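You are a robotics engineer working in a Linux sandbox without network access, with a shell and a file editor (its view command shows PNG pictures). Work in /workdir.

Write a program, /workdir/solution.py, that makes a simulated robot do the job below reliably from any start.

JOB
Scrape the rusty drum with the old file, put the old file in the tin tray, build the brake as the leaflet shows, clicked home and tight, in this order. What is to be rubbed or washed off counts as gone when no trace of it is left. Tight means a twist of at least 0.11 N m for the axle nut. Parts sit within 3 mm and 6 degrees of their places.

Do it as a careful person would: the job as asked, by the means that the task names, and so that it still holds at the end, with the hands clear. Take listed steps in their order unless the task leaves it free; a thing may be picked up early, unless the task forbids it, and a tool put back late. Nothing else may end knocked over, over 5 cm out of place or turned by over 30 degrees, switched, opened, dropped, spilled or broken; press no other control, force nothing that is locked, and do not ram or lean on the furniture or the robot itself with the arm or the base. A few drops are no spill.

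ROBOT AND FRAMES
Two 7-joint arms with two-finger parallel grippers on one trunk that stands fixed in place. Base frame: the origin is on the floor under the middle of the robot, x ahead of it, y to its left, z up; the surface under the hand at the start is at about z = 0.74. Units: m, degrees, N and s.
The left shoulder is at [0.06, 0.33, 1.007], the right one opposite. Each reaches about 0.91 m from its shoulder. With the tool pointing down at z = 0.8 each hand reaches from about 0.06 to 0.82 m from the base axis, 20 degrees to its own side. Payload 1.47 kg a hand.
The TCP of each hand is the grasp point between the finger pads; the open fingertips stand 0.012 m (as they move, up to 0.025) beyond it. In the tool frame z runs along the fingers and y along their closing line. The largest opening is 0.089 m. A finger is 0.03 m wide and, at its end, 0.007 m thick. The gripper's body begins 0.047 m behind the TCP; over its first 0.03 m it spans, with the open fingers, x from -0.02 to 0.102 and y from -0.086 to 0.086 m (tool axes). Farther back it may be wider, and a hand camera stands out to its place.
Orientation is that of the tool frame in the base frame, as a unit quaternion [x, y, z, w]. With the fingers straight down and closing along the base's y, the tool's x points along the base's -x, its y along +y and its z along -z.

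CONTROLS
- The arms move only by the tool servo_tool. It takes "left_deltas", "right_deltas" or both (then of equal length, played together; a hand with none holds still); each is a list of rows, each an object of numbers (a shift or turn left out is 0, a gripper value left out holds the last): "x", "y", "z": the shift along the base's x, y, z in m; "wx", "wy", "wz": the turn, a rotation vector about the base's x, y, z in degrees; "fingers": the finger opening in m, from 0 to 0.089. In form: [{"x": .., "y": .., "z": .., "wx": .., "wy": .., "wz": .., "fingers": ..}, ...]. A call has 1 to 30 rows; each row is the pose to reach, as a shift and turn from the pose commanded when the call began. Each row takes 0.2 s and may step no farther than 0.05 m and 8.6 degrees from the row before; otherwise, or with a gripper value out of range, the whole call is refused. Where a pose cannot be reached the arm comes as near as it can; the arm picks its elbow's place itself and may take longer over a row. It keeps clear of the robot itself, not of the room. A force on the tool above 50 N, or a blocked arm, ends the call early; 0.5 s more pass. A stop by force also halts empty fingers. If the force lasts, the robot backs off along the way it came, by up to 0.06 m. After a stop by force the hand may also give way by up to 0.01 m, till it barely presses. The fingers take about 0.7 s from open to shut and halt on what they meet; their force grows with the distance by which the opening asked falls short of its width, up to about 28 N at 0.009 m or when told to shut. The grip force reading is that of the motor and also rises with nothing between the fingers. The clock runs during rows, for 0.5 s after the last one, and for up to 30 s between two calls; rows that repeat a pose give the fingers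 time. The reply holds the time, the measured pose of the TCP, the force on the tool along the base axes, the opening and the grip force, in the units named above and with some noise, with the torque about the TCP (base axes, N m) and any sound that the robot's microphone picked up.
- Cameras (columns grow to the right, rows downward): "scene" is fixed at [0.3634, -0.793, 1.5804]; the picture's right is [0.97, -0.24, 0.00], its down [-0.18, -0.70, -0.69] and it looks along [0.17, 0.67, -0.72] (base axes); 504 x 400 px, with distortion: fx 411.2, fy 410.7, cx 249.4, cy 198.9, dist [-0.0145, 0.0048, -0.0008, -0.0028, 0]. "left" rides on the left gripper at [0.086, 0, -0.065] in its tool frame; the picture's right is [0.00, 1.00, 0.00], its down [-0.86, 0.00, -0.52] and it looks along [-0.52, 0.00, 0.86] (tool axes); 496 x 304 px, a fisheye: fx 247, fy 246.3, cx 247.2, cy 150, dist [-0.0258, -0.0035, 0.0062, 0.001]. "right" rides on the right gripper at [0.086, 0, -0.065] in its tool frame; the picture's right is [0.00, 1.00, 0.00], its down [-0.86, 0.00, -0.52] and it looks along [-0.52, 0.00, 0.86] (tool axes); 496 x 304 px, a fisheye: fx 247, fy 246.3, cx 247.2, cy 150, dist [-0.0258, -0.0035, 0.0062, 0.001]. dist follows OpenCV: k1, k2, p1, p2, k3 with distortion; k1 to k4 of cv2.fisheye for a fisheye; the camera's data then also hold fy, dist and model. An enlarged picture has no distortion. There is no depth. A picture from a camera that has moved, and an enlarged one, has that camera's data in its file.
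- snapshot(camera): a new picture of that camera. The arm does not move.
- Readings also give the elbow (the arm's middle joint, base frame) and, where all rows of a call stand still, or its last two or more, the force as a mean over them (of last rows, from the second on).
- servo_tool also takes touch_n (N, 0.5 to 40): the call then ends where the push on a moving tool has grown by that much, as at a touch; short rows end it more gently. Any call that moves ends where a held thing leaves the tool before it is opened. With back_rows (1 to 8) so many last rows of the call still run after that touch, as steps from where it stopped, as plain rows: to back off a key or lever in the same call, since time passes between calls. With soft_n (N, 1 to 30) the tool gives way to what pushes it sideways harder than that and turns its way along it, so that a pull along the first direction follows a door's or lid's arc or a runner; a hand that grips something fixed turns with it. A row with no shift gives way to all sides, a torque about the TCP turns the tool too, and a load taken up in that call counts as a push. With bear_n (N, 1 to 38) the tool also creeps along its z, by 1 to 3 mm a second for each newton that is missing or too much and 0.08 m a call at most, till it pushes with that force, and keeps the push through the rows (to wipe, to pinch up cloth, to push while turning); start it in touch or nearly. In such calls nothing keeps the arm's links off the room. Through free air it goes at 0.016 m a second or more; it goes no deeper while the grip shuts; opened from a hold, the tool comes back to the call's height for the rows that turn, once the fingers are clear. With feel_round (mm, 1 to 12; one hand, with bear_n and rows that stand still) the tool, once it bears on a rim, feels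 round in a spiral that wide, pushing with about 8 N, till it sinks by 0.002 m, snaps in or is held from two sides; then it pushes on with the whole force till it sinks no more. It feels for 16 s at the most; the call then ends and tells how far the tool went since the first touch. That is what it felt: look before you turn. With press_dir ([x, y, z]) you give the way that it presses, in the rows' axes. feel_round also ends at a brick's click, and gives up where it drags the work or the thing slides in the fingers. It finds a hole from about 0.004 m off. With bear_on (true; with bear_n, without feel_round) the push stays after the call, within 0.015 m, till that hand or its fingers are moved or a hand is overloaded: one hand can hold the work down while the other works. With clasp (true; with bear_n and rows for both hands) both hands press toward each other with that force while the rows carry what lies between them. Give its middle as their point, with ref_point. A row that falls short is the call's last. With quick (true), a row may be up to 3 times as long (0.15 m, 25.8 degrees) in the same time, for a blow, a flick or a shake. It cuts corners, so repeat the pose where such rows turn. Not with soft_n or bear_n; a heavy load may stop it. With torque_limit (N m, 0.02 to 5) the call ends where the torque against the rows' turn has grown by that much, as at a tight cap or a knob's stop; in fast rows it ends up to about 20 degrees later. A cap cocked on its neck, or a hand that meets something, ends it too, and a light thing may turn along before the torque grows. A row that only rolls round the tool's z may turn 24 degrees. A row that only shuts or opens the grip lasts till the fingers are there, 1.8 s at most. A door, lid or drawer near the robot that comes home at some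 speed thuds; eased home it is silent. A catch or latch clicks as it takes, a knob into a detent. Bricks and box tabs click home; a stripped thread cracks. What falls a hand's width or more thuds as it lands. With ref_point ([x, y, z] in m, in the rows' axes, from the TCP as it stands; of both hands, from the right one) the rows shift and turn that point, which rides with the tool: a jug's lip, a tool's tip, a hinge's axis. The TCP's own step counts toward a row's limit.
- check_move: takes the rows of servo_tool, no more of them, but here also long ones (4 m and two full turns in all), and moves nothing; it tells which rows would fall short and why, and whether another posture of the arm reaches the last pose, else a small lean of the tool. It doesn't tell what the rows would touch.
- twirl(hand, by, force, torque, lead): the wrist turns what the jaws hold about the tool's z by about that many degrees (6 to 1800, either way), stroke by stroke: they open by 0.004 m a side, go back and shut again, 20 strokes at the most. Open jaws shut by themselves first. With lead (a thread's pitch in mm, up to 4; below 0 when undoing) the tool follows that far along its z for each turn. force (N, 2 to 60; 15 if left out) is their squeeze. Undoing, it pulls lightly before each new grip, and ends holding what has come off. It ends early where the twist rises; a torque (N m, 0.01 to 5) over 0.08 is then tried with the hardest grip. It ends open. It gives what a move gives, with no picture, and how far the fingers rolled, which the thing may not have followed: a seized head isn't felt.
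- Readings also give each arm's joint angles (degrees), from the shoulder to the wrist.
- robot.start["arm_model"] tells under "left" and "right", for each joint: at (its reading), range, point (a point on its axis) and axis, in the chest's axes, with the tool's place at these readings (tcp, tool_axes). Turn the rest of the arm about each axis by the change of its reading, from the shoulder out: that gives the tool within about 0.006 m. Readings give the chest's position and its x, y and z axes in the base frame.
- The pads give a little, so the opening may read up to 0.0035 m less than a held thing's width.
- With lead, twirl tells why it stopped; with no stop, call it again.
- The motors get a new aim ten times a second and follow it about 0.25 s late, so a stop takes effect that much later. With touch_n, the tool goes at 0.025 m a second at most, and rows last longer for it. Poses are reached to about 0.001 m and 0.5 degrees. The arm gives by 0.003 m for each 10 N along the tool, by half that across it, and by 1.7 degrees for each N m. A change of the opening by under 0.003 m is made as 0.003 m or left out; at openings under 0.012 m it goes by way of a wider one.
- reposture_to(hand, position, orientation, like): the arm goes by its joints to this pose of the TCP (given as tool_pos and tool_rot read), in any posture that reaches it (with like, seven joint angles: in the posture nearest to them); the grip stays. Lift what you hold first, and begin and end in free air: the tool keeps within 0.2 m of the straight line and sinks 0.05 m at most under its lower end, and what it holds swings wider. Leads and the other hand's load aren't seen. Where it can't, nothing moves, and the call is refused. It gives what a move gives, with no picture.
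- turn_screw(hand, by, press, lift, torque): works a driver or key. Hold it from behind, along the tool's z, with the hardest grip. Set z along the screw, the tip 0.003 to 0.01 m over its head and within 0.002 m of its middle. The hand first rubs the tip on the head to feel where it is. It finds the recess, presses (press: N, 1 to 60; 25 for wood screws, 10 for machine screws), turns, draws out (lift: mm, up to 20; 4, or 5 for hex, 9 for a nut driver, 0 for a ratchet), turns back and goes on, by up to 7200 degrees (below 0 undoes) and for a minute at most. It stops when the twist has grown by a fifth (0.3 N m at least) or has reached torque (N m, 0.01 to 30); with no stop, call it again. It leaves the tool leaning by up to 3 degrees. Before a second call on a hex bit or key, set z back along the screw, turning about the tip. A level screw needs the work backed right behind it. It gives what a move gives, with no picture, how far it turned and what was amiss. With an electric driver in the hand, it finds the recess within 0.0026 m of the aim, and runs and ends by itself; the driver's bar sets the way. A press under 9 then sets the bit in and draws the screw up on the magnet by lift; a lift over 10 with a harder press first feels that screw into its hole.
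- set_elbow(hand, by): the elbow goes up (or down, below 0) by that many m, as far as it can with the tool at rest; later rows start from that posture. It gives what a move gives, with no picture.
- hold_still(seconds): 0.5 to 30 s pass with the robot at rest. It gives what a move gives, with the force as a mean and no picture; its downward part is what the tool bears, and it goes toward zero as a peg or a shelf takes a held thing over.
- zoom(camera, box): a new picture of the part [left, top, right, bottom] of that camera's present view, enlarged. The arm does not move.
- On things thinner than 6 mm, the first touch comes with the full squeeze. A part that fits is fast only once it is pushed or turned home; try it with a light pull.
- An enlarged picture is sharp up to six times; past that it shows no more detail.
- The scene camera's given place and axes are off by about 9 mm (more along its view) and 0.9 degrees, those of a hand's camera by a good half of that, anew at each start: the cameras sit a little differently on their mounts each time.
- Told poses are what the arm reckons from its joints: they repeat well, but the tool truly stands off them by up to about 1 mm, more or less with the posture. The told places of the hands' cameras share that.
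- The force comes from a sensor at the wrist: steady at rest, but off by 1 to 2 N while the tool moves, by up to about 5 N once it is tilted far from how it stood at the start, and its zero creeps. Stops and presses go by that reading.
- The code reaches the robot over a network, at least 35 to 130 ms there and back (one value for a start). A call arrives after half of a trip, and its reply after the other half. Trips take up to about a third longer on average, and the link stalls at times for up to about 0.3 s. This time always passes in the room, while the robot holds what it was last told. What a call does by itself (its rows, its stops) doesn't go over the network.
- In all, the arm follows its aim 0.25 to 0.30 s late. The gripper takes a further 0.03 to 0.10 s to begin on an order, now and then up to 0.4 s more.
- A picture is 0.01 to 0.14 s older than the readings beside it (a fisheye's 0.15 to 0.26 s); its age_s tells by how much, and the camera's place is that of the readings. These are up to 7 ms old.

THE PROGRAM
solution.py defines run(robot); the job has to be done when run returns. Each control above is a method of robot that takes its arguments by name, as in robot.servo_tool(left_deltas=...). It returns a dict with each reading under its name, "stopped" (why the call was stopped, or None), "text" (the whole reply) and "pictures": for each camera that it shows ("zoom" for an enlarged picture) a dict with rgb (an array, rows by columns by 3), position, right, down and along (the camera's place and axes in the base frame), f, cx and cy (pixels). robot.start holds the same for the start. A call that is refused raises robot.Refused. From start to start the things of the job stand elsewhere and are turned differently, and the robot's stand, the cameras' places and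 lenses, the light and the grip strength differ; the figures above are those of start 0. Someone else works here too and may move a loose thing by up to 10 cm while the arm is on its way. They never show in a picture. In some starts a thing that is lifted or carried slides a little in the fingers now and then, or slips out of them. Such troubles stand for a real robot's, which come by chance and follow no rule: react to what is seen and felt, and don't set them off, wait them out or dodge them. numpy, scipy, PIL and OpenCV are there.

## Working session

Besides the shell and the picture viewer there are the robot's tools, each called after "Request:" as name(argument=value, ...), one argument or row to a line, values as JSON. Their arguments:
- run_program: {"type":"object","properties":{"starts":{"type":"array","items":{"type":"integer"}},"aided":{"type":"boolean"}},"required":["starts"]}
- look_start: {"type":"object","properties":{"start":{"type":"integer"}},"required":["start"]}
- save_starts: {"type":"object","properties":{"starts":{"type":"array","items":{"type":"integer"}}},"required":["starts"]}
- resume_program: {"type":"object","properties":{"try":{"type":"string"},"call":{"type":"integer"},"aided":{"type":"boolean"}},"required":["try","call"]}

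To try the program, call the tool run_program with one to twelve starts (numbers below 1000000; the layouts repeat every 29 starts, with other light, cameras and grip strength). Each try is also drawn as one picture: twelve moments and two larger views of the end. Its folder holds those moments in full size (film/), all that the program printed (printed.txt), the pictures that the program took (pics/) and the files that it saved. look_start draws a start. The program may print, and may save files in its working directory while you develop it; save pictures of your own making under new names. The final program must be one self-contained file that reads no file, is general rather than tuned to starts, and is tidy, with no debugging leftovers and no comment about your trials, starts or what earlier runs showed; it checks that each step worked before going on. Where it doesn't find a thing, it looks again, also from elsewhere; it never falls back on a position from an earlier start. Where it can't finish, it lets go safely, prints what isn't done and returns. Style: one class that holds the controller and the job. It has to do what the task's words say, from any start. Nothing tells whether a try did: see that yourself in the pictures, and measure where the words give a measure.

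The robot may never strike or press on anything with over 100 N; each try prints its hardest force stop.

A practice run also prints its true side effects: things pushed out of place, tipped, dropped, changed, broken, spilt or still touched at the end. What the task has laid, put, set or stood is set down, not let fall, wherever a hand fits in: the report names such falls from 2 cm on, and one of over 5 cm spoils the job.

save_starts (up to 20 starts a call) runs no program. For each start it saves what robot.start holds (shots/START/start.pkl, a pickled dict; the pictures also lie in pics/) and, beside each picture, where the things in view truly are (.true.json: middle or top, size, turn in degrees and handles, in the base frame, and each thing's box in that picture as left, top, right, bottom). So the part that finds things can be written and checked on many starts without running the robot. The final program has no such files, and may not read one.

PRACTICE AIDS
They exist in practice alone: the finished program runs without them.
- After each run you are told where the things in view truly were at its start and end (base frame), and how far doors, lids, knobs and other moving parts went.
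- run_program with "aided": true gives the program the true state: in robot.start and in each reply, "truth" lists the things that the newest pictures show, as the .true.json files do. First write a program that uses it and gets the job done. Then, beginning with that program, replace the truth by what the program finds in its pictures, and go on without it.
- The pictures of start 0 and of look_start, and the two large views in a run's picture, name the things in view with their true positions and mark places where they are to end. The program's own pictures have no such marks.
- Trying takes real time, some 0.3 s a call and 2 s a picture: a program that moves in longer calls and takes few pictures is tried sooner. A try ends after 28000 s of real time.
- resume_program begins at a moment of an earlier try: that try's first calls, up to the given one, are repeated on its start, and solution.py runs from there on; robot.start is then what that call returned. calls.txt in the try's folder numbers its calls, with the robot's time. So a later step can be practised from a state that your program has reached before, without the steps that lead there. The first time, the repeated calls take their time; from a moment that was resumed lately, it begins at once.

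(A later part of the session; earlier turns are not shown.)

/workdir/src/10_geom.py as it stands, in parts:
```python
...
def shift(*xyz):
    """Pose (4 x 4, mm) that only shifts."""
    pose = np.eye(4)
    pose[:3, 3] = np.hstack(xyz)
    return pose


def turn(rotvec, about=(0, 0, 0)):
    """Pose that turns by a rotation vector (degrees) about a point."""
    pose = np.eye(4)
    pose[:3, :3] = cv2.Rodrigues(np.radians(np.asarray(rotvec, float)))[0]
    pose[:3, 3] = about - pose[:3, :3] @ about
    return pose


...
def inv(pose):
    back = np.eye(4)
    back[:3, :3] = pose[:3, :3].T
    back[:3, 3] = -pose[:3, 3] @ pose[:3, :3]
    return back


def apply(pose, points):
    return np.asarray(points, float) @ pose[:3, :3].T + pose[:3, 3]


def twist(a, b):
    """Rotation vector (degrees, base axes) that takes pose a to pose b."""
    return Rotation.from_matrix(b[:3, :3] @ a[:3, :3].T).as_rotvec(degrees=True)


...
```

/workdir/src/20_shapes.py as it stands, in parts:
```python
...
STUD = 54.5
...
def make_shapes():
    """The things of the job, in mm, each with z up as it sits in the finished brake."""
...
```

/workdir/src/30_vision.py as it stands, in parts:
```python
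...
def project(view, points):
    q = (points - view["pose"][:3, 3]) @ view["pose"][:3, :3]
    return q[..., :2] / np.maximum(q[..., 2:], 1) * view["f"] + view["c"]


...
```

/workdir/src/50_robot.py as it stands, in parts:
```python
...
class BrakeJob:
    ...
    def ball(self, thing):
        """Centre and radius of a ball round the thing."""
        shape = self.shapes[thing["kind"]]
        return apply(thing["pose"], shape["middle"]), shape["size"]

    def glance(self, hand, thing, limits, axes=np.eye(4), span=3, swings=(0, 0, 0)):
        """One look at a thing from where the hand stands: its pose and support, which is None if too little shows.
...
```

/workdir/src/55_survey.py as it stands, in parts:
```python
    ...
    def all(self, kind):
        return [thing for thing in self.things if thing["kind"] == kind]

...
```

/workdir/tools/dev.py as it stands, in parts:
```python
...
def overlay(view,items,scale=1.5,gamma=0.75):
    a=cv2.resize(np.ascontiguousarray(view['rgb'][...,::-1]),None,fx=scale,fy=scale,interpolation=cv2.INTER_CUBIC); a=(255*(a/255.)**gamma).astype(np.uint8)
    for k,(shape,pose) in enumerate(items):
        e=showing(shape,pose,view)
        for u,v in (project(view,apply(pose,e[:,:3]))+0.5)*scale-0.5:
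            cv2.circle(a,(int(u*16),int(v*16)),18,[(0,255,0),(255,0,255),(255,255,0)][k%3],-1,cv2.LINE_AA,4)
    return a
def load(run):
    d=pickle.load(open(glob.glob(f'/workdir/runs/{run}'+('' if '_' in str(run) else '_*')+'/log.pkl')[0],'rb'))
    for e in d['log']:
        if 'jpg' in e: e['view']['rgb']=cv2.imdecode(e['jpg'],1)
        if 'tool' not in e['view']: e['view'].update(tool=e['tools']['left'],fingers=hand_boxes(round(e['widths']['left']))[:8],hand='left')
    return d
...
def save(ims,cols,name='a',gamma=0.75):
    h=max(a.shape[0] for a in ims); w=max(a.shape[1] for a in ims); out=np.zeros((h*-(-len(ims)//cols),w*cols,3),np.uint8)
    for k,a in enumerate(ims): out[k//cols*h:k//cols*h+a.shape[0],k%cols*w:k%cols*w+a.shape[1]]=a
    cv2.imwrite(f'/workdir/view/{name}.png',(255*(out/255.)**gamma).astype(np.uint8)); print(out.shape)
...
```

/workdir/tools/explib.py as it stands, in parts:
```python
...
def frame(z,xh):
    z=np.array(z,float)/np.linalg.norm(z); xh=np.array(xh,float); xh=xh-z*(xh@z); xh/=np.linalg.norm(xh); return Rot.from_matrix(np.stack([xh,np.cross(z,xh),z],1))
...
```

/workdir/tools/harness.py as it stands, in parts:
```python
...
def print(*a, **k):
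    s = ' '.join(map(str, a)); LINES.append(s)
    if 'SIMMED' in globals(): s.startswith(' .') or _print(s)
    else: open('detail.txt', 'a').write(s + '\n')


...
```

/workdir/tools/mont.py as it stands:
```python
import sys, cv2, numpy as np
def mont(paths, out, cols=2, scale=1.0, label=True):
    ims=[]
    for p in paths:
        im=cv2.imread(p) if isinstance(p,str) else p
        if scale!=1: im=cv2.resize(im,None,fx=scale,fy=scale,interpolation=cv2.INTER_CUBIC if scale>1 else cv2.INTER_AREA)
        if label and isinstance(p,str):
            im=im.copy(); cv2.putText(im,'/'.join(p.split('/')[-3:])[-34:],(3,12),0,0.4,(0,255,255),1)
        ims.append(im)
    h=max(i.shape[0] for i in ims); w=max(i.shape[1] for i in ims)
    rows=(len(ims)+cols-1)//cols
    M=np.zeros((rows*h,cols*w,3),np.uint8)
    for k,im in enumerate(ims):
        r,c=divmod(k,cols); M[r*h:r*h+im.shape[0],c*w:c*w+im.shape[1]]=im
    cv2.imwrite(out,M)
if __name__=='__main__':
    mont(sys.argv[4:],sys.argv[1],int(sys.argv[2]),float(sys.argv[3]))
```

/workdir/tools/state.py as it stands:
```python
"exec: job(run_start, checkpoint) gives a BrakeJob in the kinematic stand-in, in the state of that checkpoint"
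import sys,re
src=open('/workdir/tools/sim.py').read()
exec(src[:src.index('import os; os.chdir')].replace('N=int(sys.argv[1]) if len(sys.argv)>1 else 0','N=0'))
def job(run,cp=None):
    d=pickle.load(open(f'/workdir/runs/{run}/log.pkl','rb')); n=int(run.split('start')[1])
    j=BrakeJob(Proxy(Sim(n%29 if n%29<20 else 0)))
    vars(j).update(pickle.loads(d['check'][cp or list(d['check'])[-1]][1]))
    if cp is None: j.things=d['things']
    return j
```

```bash
cd /workdir && for f in runs/04[03]_start*/detail.txt; do echo -n "$f" | cut -c6-16 | tr '\n' ' '; awk '/CHECKPOINT 7spring/{f=1} /CHECKPOINT 9coil/{f=0} f' $f | grep -v '^ \.' | grep 'held spring\|touch [lr]\|poked\|heard: snap\|feel_round' | sed 's/#[0-9]* t[0-9]* *//; s/ F \[.*//; s/ *\[\([0-9]*\)\] held spring \(\[[^]]*\]\) \(\[[^]]*\]\) q/\nh\1 \2\3/; s/touch \([lr]\)[a-z]* off \(\[[^]]*\]\).*/T\1\2/; s/press 10 {.feel_round.: [0-9.]*} [a-z]* off \(\[[^]]*\]\).*/FEEL\1/; s/ *#[0-9]* servo: heard: //; s/poked spring //' | tr '\n' ' ' | sed 's/  */ /g; s/ h\([0-9]\)/\n   h\1/g' | grep 'T[lr]\|start' | cut -c1-170; done; grep -v '^ \.\|posture off\|unloaded' runs/043_start5/detail.txt | awk '/CHECKPOINT 4cyl/{f=1} /CHECKPOINT 7spr/{f=0} f' | cut -c1-125 | grep -v 'servo: the'
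```

```text
040_start10    h99 [1. 0.2 0.1][0.1 0.6 0. ] 0.87 Tr[-0.4 1.1 2.5] snap True
   h103 [-0.2 0.1 -0.1][0.1 1.9 0.1] 0.6 Tr[ 0.5 -0.7 4.2] FEEL[-0.5 -1. 3.1] FEEL[-0.7 -1.2 3.4]
   h104 [1.7 0.1 0.6][-0.1 0.2 -0.2] 0.62 Tr[-0.3 -0.2 1.4]
   h139 [ 0.1 0. -0.1][0. 0.1 0.1] 0.75 Tr[ 0.5 -0.5 1.1] snap True 
040_start12    h106 [-0.1 -0. -0. ][0. 0.2 0.5] 0.79 Tr[ 0.4 -0.3 0.6] snap True
   h110 [-0.1 -0.1 0. ][-0.1 0.1 0.2] 0.7 Tr[0.6 0.4 2.5] snap True 
040_start14    h99 [-0. -0.1 -0.2][-0. 1. -0.3] 0.73 Tl[-0.2 -0. 0.9] snap True
   h103 [-0.2 -0.1 -0.2][-0.1 1.4 -0.2] 0.69 Tr[0. 0.1 2. ] snap True 
040_start15    h117 [0.4 0.1 0.1][0. 1.5 0.3] 0.86 Tr[0.2 0.3 1.7] snap True
   h121 [-0.4 0.3 0.1][ 0. -0.4 0.3] 0.84 Tr[ 0.3 -0.7 0.3] snap True 
040_start16    h114 [ 0. -0. -0.1][-0. -0.9 0.2] 0.86 Tr[0.3 0.2 3.1] snap True
   h118 [-0.4 0.1 -0.2][-0. 1.1 0.1] 0.85 Tr[-0.1 0.6 2.7] snap True 
040_start18    h120 [ 0.1 0.2 -0.2][0.1 0.6 0.5] 0.71 Tr[ 0.7 -0.3 2. ] snap True
   h124 [-0.3 0.2 0. ][ 0.1 -0. -0.2] 0.83 Tl[ 0.3 -0.4 2.3] snap True 
040_start3/ 040_start5/ 043_start11 043_start12    h138 [0.2 0.3 0.1][ 0. -0.3 -0.2] 0.79 Tr[0.2 0.4 2.7] snap True
   h142 [-0.2 0.2 0. ][-0.3 -0.3 0.5] 0.67 Tr[-0.3 -0.5 8.3] snap True 
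043_start3/    h122 [-0. -0.1 -0. ][ 0. 0.3 -0. ] 0.69 Tr[0.1 0.7 8.1] FEEL[-0.2 1.9 -0.9] False
   h202 [-0. -0.1 -0.1][ 0.1 0. -0.2] 0.86 Tr[0.5 0. 2.6] snap True
   h206 [-1.6 0.1 -0.9][-0.1 0.7 -0.3] 0.87 Tr[ 0.2 -1.2 3.2] snap True 
043_start4/    h101 [-0.7 0.1 0.2][ 0.1 -0.8 -0.3] 0.72 Tr[-0.1 -0. 3.1] snap True
   h105 [-0. 0. 0.][-0.2 0.1 0.2] 0.81 Tl[ 0.1 -0.4 2.9] snap True 
043_start5/    h127 [-0. 0.1 0.2][-0. 0.4 0.1] 0.88 Tr[0.2 0.1 1.9] snap True
   h131 [-0.5 0.1 0.2][-0. -0.3 0.1] 0.75 Tr[-0.4 -0.7 1.9] snap True 
043_start6/    h169 [-1. 0. -0.1][ 0. -0.3 -0.3] 0.87 Tr[-0.2 -0.1 1. ] snap True
   h173 [-0.5 -0.1 -0.4][0.2 0.2 0.3] 0.78 Tl[-0.3 -0.1 9.8] FEEL[1.5 0.2 0.3] False snap False False 
043_start8/    h109 [ 0.1 -0.1 0.1][0. 0.8 0. ] 0.83 Tl[ 0.4 -0.1 1.1] snap True
   h115 [-0.7 0. -0.5][-0.1 0.8 -0.1] 0.82 Tr[-0.1 -0.8 3.7] snap True 
043_start9/    h130 [-0.1 0.4 -0. ][-0.2 0.5 0.1] 0.83 Tr[ 0. -0.1 2.1] snap True
   h134 [ 0. 0.2 -0.1][-0.1 0.2 0.2] 0.83 Tr[0.2 0.1 1.5] snap True 
== CHECKPOINT 4cylinder call 489 t991
   [91] glance cylinder [-0.2  0.1 -0.1] [ 0.  -0.   0.3] q 0.86
#502 t1018 picked cylinder lean 58 left [588.6 244.5 807.3] F [2.2 1.2 0.3] w 54.1
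   [92] held cylinder [2.  0.1 1.3] [-0.  -0.6  0.1] q 0.59
#518 t1039 set down left [415.1  -2.1 845. ] F [ 1.3  0.4 -0.2] w 63.2
   [95] glance cylinder [-0.2 -0.3  0.1] [0.  0.  0.1] q 0.84
#530 t1063 picked cylinder lean 0 right [453.1 -12.3 797.7] F [ 1.2  0.5 -0.8] w 54.1
   [96] held cylinder [0.1 0.  0.1] [ 0.  -3.  -0.1] q 0.81
#539 t1075   touch right off [0.  0.2 1.3] [-0.1 -0.1  0.1] F [0.8 0.5 0. ] w 54.1
#540 t1077   press 6 {'upright': np.False_} right off [-0.5  0.   1.2] [-0.1 -0.2 -0. ] F [1.6 0.5 4.4] w 54.1
#541 t1079   press 14  right off [0.2 0.2 1. ] [ 0.2 -0.8 -0. ] F [-0.5 -0.3 13.6] w 54.1
   [97] glance cylinder [-0.5 -0.1  1.1] [ 0.1  0.  -0. ] q 0.76
#557 t1098   press 8  right off [ 0.   0.3 -0.6] [0. 0. 0.] F [0.6 0.2 7.5] w 0.0
   #558 servo: heard: snap
#558 t1100   press 20  right off [-0.1 -0.  -1.8] [0. 0. 0.] F [-1.7 -1.  21.3] w 0.0
   poked cylinder True
== CHECKPOINT 5shoe call 562 t1105
   [98] glance shoe [ 0.3 -0.4 -0. ] [-0.  -0.  -0.1] q 0.67
#574 t1129 picked shoe lean 0 right [365.3 144.5 813.8] F [ 1.   0.5 -1.2] w 7.2
   [99] held shoe [ 0.  -0.1  0.4] [ 0.  -0.5 -0.1] q 0.6
#584 t1143   touch right off [ 0.2  0.2 -0.8] [ 0.2  0.4 -0. ] F [0.6 0.3 1.1] w 7.2
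#585 t1145   press 6 {'upright': np.False_} right off [-0.2  0.3 -0.8] [ 0.2  0.4 -0.1] F [-0.2 -0.2  4.3] w 7.2
   [100] glance shoe [ 0.   0.  -0.2] [0.  0.1 0. ] q 0.63
== CHECKPOINT 6shoe call 591 t1151
   [101] glance shoe [ 0.4 -0.3  0. ] [ 0.  -0.   0.1] q 0.82
#604 t1172 picked shoe lean 20 left [721.   32.9 816.1] F [ 1.5  0.6 -1.7] w 7.2
   [102] held shoe [-2.4 -0.2 -0.6] [ 0.1  3.1 -0.2] q 0.47
   [103] held shoe [-1.5 -0.1 -1.8] [ 0.1 -3.1 -2.7] q 0.68
#616 t1188   touch left off [0.1 0.4 2.9] [-0.3 -0.1 -0.1] F [ 1.6  0.2 -1. ] w 6.7
#617 t1191   press 6 {'upright': np.False_} left off [0.3 0.  2.9] [-0.5 -0.3 -0.2] F [2.1 0.2 4.2] w 6.7
#618 t1196   press 10 {'feel_round': 2} left off [-1.3  0.7  3.1] [-1.6 -0.8 -0.6] F [ 2.  -0.4 -1.1] w 6.7
#619 t1213   press 10 {'feel_round': 3.5} left off [-1.6  0.4  2.5] [-1.9 -2.8 -0.5] F [1.5 2.5 7.9] w 6.7
#623 t1219   touch left off [-2.9  0.4 37.5] [-1.7 -2.2 -0.6] F [ 1.6  0.5 -1.3] w 6.7
   [104] held shoe [-1.3 -0.1  0.2] [-0.  -3.4 -0.2] q 0.67
#633 t1230   touch left off [ 0.1 -0.3  2.8] [-0.  -0.  -0.1] F [1.9 0.6 0.6] w 6.7
#634 t1233   press 6 {'upright': np.False_} left off [-0.2  0.1  2.8] [-0.1 -0.1 -0.2] F [ 1.6 -0.1  3.9] w 6.7
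#635 t1249   press 10 {'feel_round': 2} left off [-1.   1.4  2.4] [-1.6 -2.3  0. ] F [ 8.3 -9.4  3.4] w 6.7
#636 t1254   press 10 {'feel_round': 3.5} left off [ 0.4 -0.3  2.3] [-0.8 -2.1  2.2] F [1.9 0.  1.4] w 6.7
#638 t1257   touch left off [ 1.  -0.2 40.6] [-0.8 -2.1  2.4] F [ 1.8  0.2 -1. ] w 6.7
Looking again: the shoe does not go in
   [105] held shoe [-0.4 -0.1 -0.4] [ 0.1 -2.1 -0.1] q 0.66
#659 t1287 set down left [ 339.9  479.7 1066.7] F [0.8 1.4 0.2] w 16.3
#705 t1352 surveyed
   [122] glance shoe [-0.2  0.4  0. ] [ 0.   0.  -0.3] q 0.64
#717 t1374 picked shoe lean 0 right [423.  -69.4 813.1] F [ 0.4  0.6 -1. ] w 7.2
   [123] held shoe [0.  0.  0.4] [-0.  -0.1  0. ] q 0.62
#727 t1389   touch right off [-0.1  0.5 -0. ] [-0.2 -0.1 -0.1] F [ 1.3  0.4 -1. ] w 7.2
#728 t1391   press 6 {'upright': np.False_} right off [ 0.1  0.5 -0. ] [-0.  -0.1 -0.1] F [1.6 1.  3.4] w 7.2
   [124] glance shoe [-0.   0.2 -0.4] [-0.1  0.1  0.1] q 0.62
```

```bash
cd /workdir && cat > /tmp/v.py <<'E'
exec(open('/workdir/tools/dev.py').read())
S=make_shapes(); ims=[]
for run,i in (('043_start3',122),('043_start12',142),('043_start6',173),('040_start10',103),('043_start9',134),('043_start4',101)):
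    e=load(run)['log'][i]; v=e['view']; kind,pose=e['over'][0]
    held=inv(v['tool'])@pose
    print(run,i,'held pos',held[:3,3],'axis',held[:3,1],'up',held[:3,2], v['rgb'].shape)
    a=overlay(v,[(S[kind],pose)],2.0,1.0); px=project(v,apply(pose,S[kind]['skin']))*2
    c=((px.min(0)+px.max(0))/2).astype(int); c=np.clip(c,200,np.array(a.shape[1::-1])-200)
    ims.append(a[c[1]-200:c[1]+200,c[0]-200:c[0]+200])
save(ims,3)
E
python3 /tmp/v.py; sed -n '/^def make_shapes/,$p' src/20_shapes.py | grep -n -A8 'spring' | head -40 | cut -c1-200
```

```text
043_start3 122 held pos [19.9558 -0.241  27.4173] axis [ 0.9911 -0.0006  0.1332] up [ 0.1332  0.0004 -0.9911] (496, 496, 3)
043_start12 142 held pos [ 8.1095 -0.0174 22.4842] axis [0.8057 0.0096 0.5922] up [ 0.5923  0.0011 -0.8057] (496, 496, 3)
043_start6 173 held pos [-8.6429  0.0728 22.1598] axis [ 0.8071  0.0034 -0.5904] up [-0.5904 -0.0013 -0.8071] (496, 496, 3)
040_start10 103 held pos [ 0.1569 -0.041  30.4381] axis [ 0.6152  0.0018 -0.7883] up [-0.7883 -0.0006 -0.6153] (496, 496, 3)
043_start9 134 held pos [ 7.9619 -0.0486 22.4299] axis [0.8094 0.0045 0.5872] up [ 0.5872  0.0009 -0.8094] (496, 496, 3)
043_start4 101 held pos [20.0083 -0.1159 27.5801] axis [ 0.9883 -0.0055  0.1523] up [ 0.1523  0.0015 -0.9883] (496, 496, 3)
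(800, 1200, 3)
26:        spring=finished(rod(-35 * Y, 35 * Y, 4.6, 3, creases=[]),
27-                        *(rod((0, 38 * s, -4), (0, 55.9 * s, -4), 0.9, 1.5, creases=[]) for s in both),
28-                        *(rod((0, 55 * s, -4), (0, 55 * s, -13.7), 0.9, 1, creases=[]) for s in both)),
29-        shoe=finished(tube(83, 85, 0, 30, 5, span=61), tube(85, 89, 0, 30, 5, span=52, creases=[1, 2]),
30-                      tube(57, 83, 13.2, 16.8, 5, span=61, creases=[0, 3]),
31-                      *(ring((x, y * s, 16.8), r, 1.5) for s in both for x, y, r in ((55, 40, 2.6), (40, 55, 3.5))),
32-                      ring((69, 0, 16.8), 2.6, 1.5)),
33-        plate=finished(lathe([(0, -4), (101.9, -4), (101.9, 7), (99.3, 7), (99.3, 0), (0, 0)], 9, creases=[1, 2, 3, 4]),
34-                       lathe([(0, 0), (16, 0), (16, 12), (8.4, 12), (8.4, 73.5), (5.9, 76.2), (5.9, 93), (5, 94),
```

View /workdir/view/a.png

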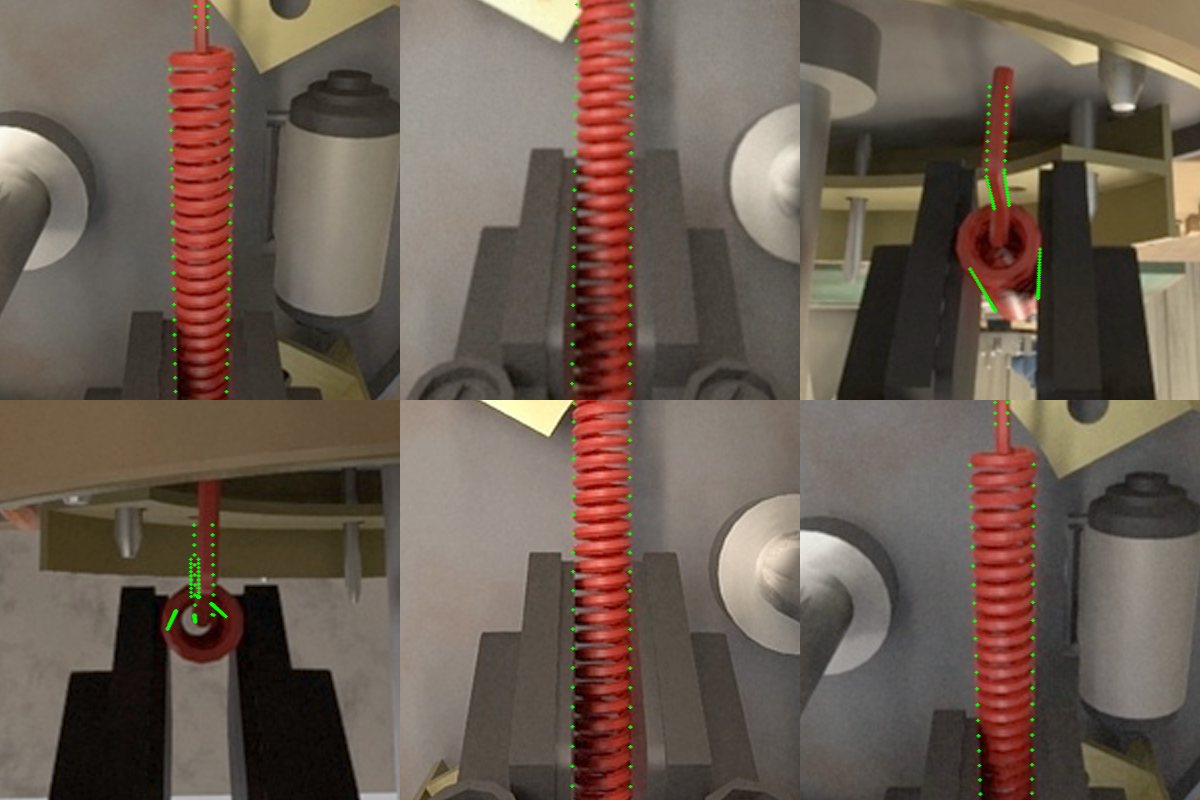

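```bash
cd /workdir && cat > /tmp/t1.py <<'E'
exec(open('/workdir/tools/state.py').read())
import re,glob
def logged(run):
    d=pickle.load(open(f'/workdir/runs/{run}/log.pkl','rb')); return d
def withview(j,e):
    v=dict(e['view'],rgb=cv2.imdecode(e['jpg'],1)); j.picture=lambda *a,**k: v; j.tool=lambda h: e['tools'][h]; j.width=lambda h: e['widths'][h]; return v
G=_G=None
for f in sorted(glob.glob('runs/04[03]_start*/detail.txt')):
    run=f.split('/')[1]; t=open(f).read()
    if 'CHECKPOINT 3turn' not in t: continue
    seg=t.split('CHECKPOINT 3turn')[1].split('CHECKPOINT')[0].split('Looking again')[0]
    m=re.findall(r'\[(\d+)\] glance drum \[([^\]]*)\] \[([^\]]*)\] q ([\d.]+)',seg)[-1]
    d=logged(run); e=d['log'][int(m[0])]; j=job(run,'3turn_drum'); v=withview(j,e)
    drum=j.all('drum')[0]; fitp=e['over'][0][1]; c=apply(fitp,j.shapes['drum']['middle'])
    dt,dr=(np.array(x.split(),float) for x in m[1:3])
    drum['pose']=shift(-dt)@turn(-dr,c)@fitp
    skin=apply(drum['pose'],j.shapes['drum']['skin']); foot=skin[skin[:,2].argmin()]
    axes=frame(Z,drum['pose'][:3,2],foot); t0=time.time()
    globals()['print']=lambda *a,**k: None
    pose,q=j.glance('right',drum,(4,6,0.6,4,1,2),axes,3,(8,0,0))
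    top=np.array([-STUD,0,68.])
    _print(run,'old q',m[3],'stud',(apply(fitp,top)-apply(drum['pose'],top))@axes[:3,:3],'| new q %.2f'%q,'stud',(apply(pose,top)-apply(drum['pose'],top))@axes[:3,:3],'turn',twist(drum['pose'],pose)@axes[:3,:3],'%.1fs'%(time.time()-t0))
E
python3 /tmp/t1.py 2>&1 | tail -20
```

```text
040_start10 old q 0.52 stud [ 1.2 -3.9 -0.5] | new q 0.90 stud [0. 0. 0.] turn [0. 0. 0.] 0.0s
040_start12 old q 0.47 stud [-1.3 -3.8  0. ] | new q 0.90 stud [0. 0. 0.] turn [0. 0. 0.] 0.0s
040_start14 old q 0.54 stud [-0.3 -2.5 -0.3] | new q 0.90 stud [0. 0. 0.] turn [0. 0. 0.] 0.0s
040_start15 old q 0.35 stud [1.2 1.  0. ] | new q 0.90 stud [0. 0. 0.] turn [0. 0. 0.] 0.0s
040_start16 old q 0.54 stud [ 0.7 -2.4 -0.3] | new q 0.90 stud [0. 0. 0.] turn [0. 0. 0.] 0.0s
040_start18 old q 0.47 stud [-0.6 -2.1 -0.2] | new q 0.90 stud [0. 0. 0.] turn [0. 0. 0.] 0.0s
040_start5 old q 0.47 stud [-0.  -1.3 -0.2] | new q 0.90 stud [0. 0. 0.] turn [0. 0. 0.] 0.0s
043_start11 old q 0.25 stud [ 0.1 -3.  -0. ] | new q 0.90 stud [0. 0. 0.] turn [0. 0. 0.] 0.0s
043_start12 old q 0.46 stud [ 0.3 -1.6 -0.3] | new q 0.90 stud [0. 0. 0.] turn [0. 0. 0.] 0.0s
043_start3 old q 0.53 stud [-0.3 -1.3 -0.2] | new q 0.90 stud [0. 0. 0.] turn [0. 0. 0.] 0.0s
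043_start4 old q 0.49 stud [ 0.5 -3.1 -0.2] | new q 0.90 stud [0. 0. 0.] turn [0. 0. 0.] 0.0s
043_start5 old q 0.5 stud [ 0.2 -0.9 -0.7] | new q 0.90 stud [0. 0. 0.] turn [0. 0. 0.] 0.0s
043_start6 old q 0.57 stud [-0.5 -2.6 -0.2] | new q 0.90 stud [0. 0. 0.] turn [0. 0. 0.] 0.0s
043_start8 old q 0.47 stud [ 0.5 -2.6 -0.2] | new q 0.90 stud [0. 0. 0.] turn [0. 0. 0.] 0.0s
043_start9 old q 0.5 stud [-1.  -3.   0.4] | new q 0.90 stud [0. 0. 0.] turn [0. 0. 0.] 0.0s
```

```bash
cd /workdir && cat > /tmp/t2.py <<'E'
exec(open('/workdir/tools/state.py').read())
import re,glob
globals()['print']=lambda *a,**k: None
rows=[]
for f in sorted(glob.glob('runs/04[03]_start*/detail.txt')):
    run=f.split('/')[1]; t=open(f).read()
    ms=re.findall(r'\[(\d+)\] held (\w+) \[([^\]]*)\] \[([^\]]*)\] q ([\d.]+)',t)
    if not ms: continue
    d=pickle.load(open(f'/workdir/runs/{run}/log.pkl','rb')); j=job(run); j.things=[]
    for i,kind,dt,dr,q in ms:
        if kind=='file' or float(q)>=0.85: rows.append((kind,float(q),None)); continue
        e=d['log'][int(i)]; v=dict(e['view'],rgb=cv2.imdecode(e['jpg'],1)); j.picture=lambda *a,**k: v
        j.tool=lambda h: e['tools'][h]; j.width=lambda h: e['widths'][h]
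        h=v['hand']; R=v['tool'][:3,:3]; fitp=e['over'][0][1]; c=apply(fitp,j.shapes[kind]['middle'])
        dt,dr=(np.array(x.split(),float) for x in (dt,dr))
        th=dict(kind=kind,pose=shift(-R@dt)@turn(-R@dr,c)@fitp); th['held']=inv(v['tool'])@th['pose']; j.load={'left':None,'right':None,h:th}
        tw=6*(kind=='shoe')
        pose,q2=j.glance(h,th,(8,0.4,8,0.5+tw/2,15,0.5+tw),v['tool'],12,(0,20,tw))
        if q2 is None: continue
        rows.append((kind,float(q),q2))
        if q2>float(q)+0.03: _print(run,i,kind,'narrow',dt,dr,q,'wide',(apply(pose,j.shapes[kind]['middle'])-j.ball(th)[0])@R,twist(th['pose'],pose)@R,'%.2f'%q2)
for k in sorted({r[0] for r in rows}): _print(k,np.percentile([r[1] for r in rows if r[0]==k],[0,10,50,90]).round(2).tolist(),sum(r[0]==k for r in rows))
E
time python3 /tmp/t2.py 2>&1 | tail -40
```

```text
043_start5 123 shoe narrow [0.  0.  0.4] [-0.  -0.1  0. ] 0.62 wide [0. 0. 0.] [0. 0. 0.] 0.90
043_start5 131 spring narrow [-0.5  0.1  0.2] [-0.  -0.3  0.1] 0.75 wide [0. 0. 0.] [0. 0. 0.] 0.90
043_start5 134 coil narrow [-1.1  0.2 -1. ] [ 0.  -0.6 -0. ] 0.69 wide [0. 0. 0.] [0. 0. 0.] 0.90
043_start5 137 coil narrow [0.3 0.1 0.1] [-0.  -2.7 -0. ] 0.78 wide [0. 0. 0.] [0. 0. 0.] 0.90
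043_start5 141 coil narrow [-0.5  0.1 -0.1] [ 0.  -0.2  0. ] 0.79 wide [0. 0. 0.] [0. 0. 0.] 0.90
043_start5 179 cap narrow [-0.3 -0.  -0.5] [0.1 0.  0. ] 0.77 wide [0. 0. 0.] [0. 0. 0.] 0.90
043_start6 125 cylinder narrow [ 2.  -0.2  1. ] [-0.   0.3 -0.1] 0.63 wide [0. 0. 0.] [0. 0. 0.] 0.90
043_start6 129 cylinder narrow [0.3 0.1 1. ] [ 0.1 -0.2 -0.1] 0.65 wide [0. 0. 0.] [0. 0. 0.] 0.90
043_start6 132 shoe narrow [-0.3 -0.2  0.2] [-0.  -0.2  0. ] 0.69 wide [0. 0. 0.] [0. 0. 0.] 0.90
043_start6 165 shoe narrow [-0.3  0.1  0.1] [ 0.  -0.1  0.1] 0.57 wide [0. 0. 0.] [0. 0. 0.] 0.90
043_start6 172 spring narrow [ 0.3  0.2 -0.3] [0.1 0.3 0.4] 0.72 wide [0. 0. 0.] [0. 0. 0.] 0.90
043_start6 173 spring narrow [-0.5 -0.1 -0.4] [0.2 0.2 0.3] 0.78 wide [0. 0. 0.] [0. 0. 0.] 0.90
043_start8 96 cylinder narrow [-0.3  0.  -0.1] [-0.1 -4.6  0.1] 0.83 wide [0. 0. 0.] [0. 0. 0.] 0.90
043_start8 99 shoe narrow [-0.2 -0.3  0.2] [ 0.   0.  -0.1] 0.69 wide [0. 0. 0.] [0. 0. 0.] 0.90
043_start8 102 shoe narrow [-0.1 -0.3  1. ] [ 0.1 -0.1  0.1] 0.65 wide [0. 0. 0.] [0. 0. 0.] 0.90
043_start8 106 shoe narrow [-0.   0.1  0.2] [-0.  -0.3  0.2] 0.59 wide [0. 0. 0.] [0. 0. 0.] 0.90
043_start8 109 spring narrow [ 0.1 -0.1  0.1] [0.  0.8 0. ] 0.83 wide [0. 0. 0.] [0. 0. 0.] 0.90
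043_start8 114 spring narrow [ 0.1 -0.1  0.1] [0.  0.4 0.1] 0.71 wide [0. 0. 0.] [0. 0. 0.] 0.90
043_start8 115 spring narrow [-0.7  0.  -0.5] [-0.1  0.8 -0.1] 0.82 wide [0. 0. 0.] [0. 0. 0.] 0.90
043_start8 118 coil narrow [-0.1  0.  -0. ] [-0.1  0.4  0. ] 0.79 wide [0. 0. 0.] [0. 0. 0.] 0.90
043_start8 121 coil narrow [ 0.2  0.2 -0.2] [ 0.1 -0.6  0. ] 0.81 wide [0. 0. 0.] [0. 0. 0.] 0.90
043_start8 159 cap narrow [-0.1  0.1 -0.4] [-0.   0.1  0. ] 0.78 wide [0. 0. 0.] [0. 0. 0.] 0.90
043_start9 119 shoe narrow [-0.1 -0.3  0. ] [-0.1 -0.4 -0.2] 0.58 wide [0. 0. 0.] [0. 0. 0.] 0.90
043_start9 122 shoe narrow [ 0.1 -0.4  1. ] [-0.1 -0.3  0.2] 0.78 wide [0. 0. 0.] [0. 0. 0.] 0.90
043_start9 126 shoe narrow [-0.  -0.1 -0.3] [-0.   0.5  0. ] 0.65 wide [0. 0. 0.] [0. 0. 0.] 0.90
043_start9 129 spring narrow [-0.3 -0.3  0.1] [0.  0.2 0. ] 0.77 wide [0. 0. 0.] [0. 0. 0.] 0.90
043_start9 130 spring narrow [-0.1  0.4 -0. ] [-0.2  0.5  0.1] 0.83 wide [0. 0. 0.] [0. 0. 0.] 0.90
043_start9 134 spring narrow [ 0.   0.2 -0.1] [-0.1  0.2  0.2] 0.83 wide [0. 0. 0.] [0. 0. 0.] 0.90
043_start9 137 coil narrow [-0.5 -0.1 -0.2] [-0.  3.  0.] 0.73 wide [0. 0. 0.] [0. 0. 0.] 0.90
043_start9 140 coil narrow [-0.2 -0.3 -0.3] [-0.1 -0.1  0. ] 0.84 wide [0. 0. 0.] [0. 0. 0.] 0.90
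bearing [0.88, 0.89, 0.91, 0.93] 25
cap [0.61, 0.71, 0.78, 0.82] 9
coil [0.69, 0.7, 0.78, 0.84] 26
cylinder [0.59, 0.65, 0.85, 0.87] 30
file [0.4, 0.67, 0.79, 0.86] 124
nut [0.65, 0.85, 0.88, 0.91] 14
retainer [0.85, 0.87, 0.94, 0.97] 30
shoe [0.35, 0.56, 0.66, 0.7] 36
spacer [0.82, 0.83, 0.88, 0.94] 10
spring [0.55, 0.67, 0.82, 0.89] 56
real	0m1.882s
user	0m1.972s
sys	0m0.104s
```

```bash
cd /workdir && wc -l src/* && cat src/70_brake.py
```

```text
    15 src/00_head.py
    96 src/10_geom.py
   183 src/20_shapes.py
   326 src/30_vision.py
   297 src/40_hand.py
   331 src/50_robot.py
   157 src/55_survey.py
    48 src/58_grasping.py
   280 src/60_handling.py
   121 src/62_scrape.py
   217 src/66_drum.py
   177 src/70_brake.py
     4 src/90_run.py
  2252 total
    # ------------------------------------------------------------ building the brake

    def ease(self, hand, tool, free, enough):
        """Works a round part down to this tool pose by twisting it to and fro, for as long as it sinks."""
        last = np.inf
        while enough < (short := (self.tool(hand) - tool)[2, 3]) < last - 1:
            start, last = placed(tool, self.tool(hand)[:3, 3]), short
            twists = [turn(a * Z, apply(start, self.load[hand]["held"][:3, 3])) @ start for a in (4, -4) * 6 + (0,)]
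            self.follow({hand: between(self.aim[hand], start) + twists}, bear_n=7, press_dir=[0, 0, -1])
            self.unload(hand, free)

    def seat(self, hand, goal, height):
        """Brings the load down onto its place from this height, presses it and lets go."""
        thing = self.load[hand]
        tool, enough = goal @ inv(thing["held"]), 3 if thing["kind"] in SNAPS else 1.8

        def short():
            return (self.tool(hand) - tool)[2, 3]

        if norm((self.tool(hand) - tool)[:2, 3]) > 3 or short() > height - 5:
            self.travel(hand, lifted(tool, height + 8))
            self.check_load(hand)
            tool = goal @ inv(thing["held"])
            self.align(hand, lifted(tool, height))
        self.rest()
        free = self.force(hand)
        self.move(hand, lifted(tool, -3), touch_n=3)
        for radius in (0, 2, 3.5):
            if radius and short() > enough:
                self.press(hand, 10, 0.4, short() > 8, feel_round=radius)
            if thing["kind"] in ROUND:
                self.ease(hand, tool, free, enough)
            if not radius:
                self.press(hand, 6, upright=short() > 8)
        seated = short() < enough
        if seated and thing["kind"] in SNAPS:
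            self.press(hand, 14)
        self.unload(hand, free)
        if not seated and not self.move(hand, lifted(self.tool(hand), height + 10 - short()), 15, touch_n=10):
            return False
        self.let_go(hand)
        self.rise(hand, max(height, 30) + 10)
        if not seated:
            raise Surprise("the " + thing["kind"] + " is stuck on its way")
        return True

    def screw(self, hand, goal, height):
        """Sets the nut on the thread and turns it till it is tight."""
        thing = self.load[hand]
        self.travel(hand, lifted(goal @ inv(thing["held"]), height + 8))
        self.check_load(hand)
        tool = goal @ inv(thing["held"])
        self.align(hand, lifted(tool, height))
        self.rest()
        self.move(hand, tool, touch_n=3)
        self.press(hand, 5)
        self.load[hand], thing["pose"] = None, goal
        level = self.tool(hand)[2, 3] - 2
        for _ in range(9):
            stopped = self.call("twirl", hand=hand, by=600, force=15, torque=TIGHT, lead=THREAD) or ""
            self.aim[hand], level = self.tool(hand), min(level, self.tool(hand)[2, 3])
            tight = "torque" in stopped and self.width(hand) > 25
            if tight or level < tool[2, 3] - 5:
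                break
            self.fingers(hand, 31)
            self.align(hand, frame(-Z, self.aim[hand][:3, 0], np.r_[goal[:2, 3], max(level, tool[2, 3] - 2)]))
        self.fingers(hand, 31)
        self.rise(hand, 40)
        if not tight:
            thing["doubtful"] = True
            raise Surprise("the nut is not tight")
        return True

    def poke(self, thing, point):
        """Pushes on a part with the fingertips, harder and harder; tells whether it snapped."""
        clicks = self.clicks
        hand, free, height = self.put_finger(thing, point, 21)
        for force in (8, 20, 30):
            if self.clicks == clicks:
                self.press(hand, force)
        if self.clicks == clicks:
            self.follow({hand: [shift(depth * self.sink(hand)) @ self.aim[hand] for depth in range(1, 7)]}, touch_n=10)
            self.rest()
        self.unload(hand, free)
        self.rise(hand, height + 10)
        return self.clicks > clicks

    def sits(self, thing, goal):
        """Whether a part, as last seen, lies at this goal."""
        middle, spins = self.shapes[thing["kind"]]["middle"], self.grasps(thing["kind"])["spins"]
        return norm(self.ball(thing)[0] - apply(goal, middle)) < 3.5 \
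            and min(norm(twist(goal @ spin, thing["pose"])) for spin in spins) < 13

    def bring(self, kind, goal, height):
        """Fetches a part, seats it and looks how it lies there, unless it was heard to snap."""
        hand, goal = self.fetch(kind, goal)
        thing, clicks = self.load[hand], self.clicks
        if not any((self.screw if kind == "nut" else self.seat)(hand, goal, height) for _ in range(2)):
            raise Surprise("the " + kind + " does not go in")
        thing.update(pose=goal, doubtful=False, snapped=self.clicks > clicks and kind in SNAPS)
        if not thing["snapped"]:
            pose, borne = self.glance(hand, thing, (1, 1, 1, 1, 1, 1))
            if borne is None or borne > 0.45:
                thing["pose"] = pose
            elif not self.examine(thing, 15, 0.55):
                self.forget(thing)
                raise Surprise("the " + kind + " did not stay in its place")
        return thing

    def mount_part(self, kind, place, height):
        """Brings a part to its place, unless one has dropped into it, and makes sure that it is home."""
        goal = self.plate @ place
        self.perches = [(kind, lifted(goal, above)) for above in range(0, height + 1, 22)]
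        ready = [thing for thing in self.all(kind) if not thing.get("fixed") and not thing.get("doubtful")
                 and kind != "nut" and self.sits(thing, goal)]
        thing = ready[0] if ready else self.bring(kind, goal, height)
        home = kind == "nut" or self.sits(thing, goal)
        if home and kind in SNAPS and not thing.get("snapped"):
            top = apply(goal, self.shapes[kind]["skin"])[:, 2].max()
            home = self.poke(thing, np.r_[goal[:2, 3], top + 1.4])
        if not home:
            thing["doubtful"] = True
            if not self.examine(thing, 15, 0.55):
                self.forget(thing)
            raise Surprise("the " + kind + " is not home")
        thing.update(pose=goal, fixed=True)

    def recover(self):
        """Empties the hands after a surprise, but for the file, and looks at everything anew."""
        self.rest(1)
        for hand, thing in self.load.items():
            self.aim[hand] = self.tool(hand)
            if thing is not None and not self.holds(hand):
                self.load[hand] = None
                self.forget(thing)
            if self.load[hand] is None:
                self.fingers(hand, opened(self.width(hand)))
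            if self.above(self.aim[hand], self.bulk(hand)) < 120:
                self.rise(hand, 50)
        for hand, thing in self.load.items():
            if thing is not None and (hand, thing["kind"]) != ("right", "file"):
                self.park(OTHER[hand])
                self.put_aside(hand)
        self.survey()

    def attempt(self, step, *arguments):
        """Does a step; when it goes wrong, looks at everything anew and tries again."""
        for tries in range(6):
            try:
                if tries:
                    self.recover()
                return step(*arguments)
            except (Trouble, self.robot.Refused) as trouble:
                print("Looking again:", trouble)
        raise Trouble("it went wrong too often")

    def do_job(self):
        """Does the steps in their order; where one cannot be done, lets go and tells what is left."""
        steps = [("finding the things", self.survey), ("scraping the drum", self.scrape_drum),
                 ("putting the file in the tray", self.stow_file), ("turning the drum over", self.turn_drum)]
        steps += [("fitting the drum", self.mount_drum, place) if kind == "drum" else
                  ("fitting the " + kind, self.mount_part, kind, place, height) for kind, place, height in STEPS]
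        try:
            self.find_plate()
            while steps:
                self.attempt(*steps[0][1:])
                steps.pop(0)
            print("Done.")
        except (Trouble, self.robot.Refused) as trouble:
            print("Stopped, because", trouble)
            print("Not done:", ", ".join(step[0] for step in steps))
        for hand in sorted(self.arm, key=lambda hand: self.load[hand] is None):
            with suppress(Trouble, self.robot.Refused):
                if self.load[hand] is not None:
                    self.put_aside(hand)
            with suppress(Trouble, self.robot.Refused):
                self.park(hand)
```

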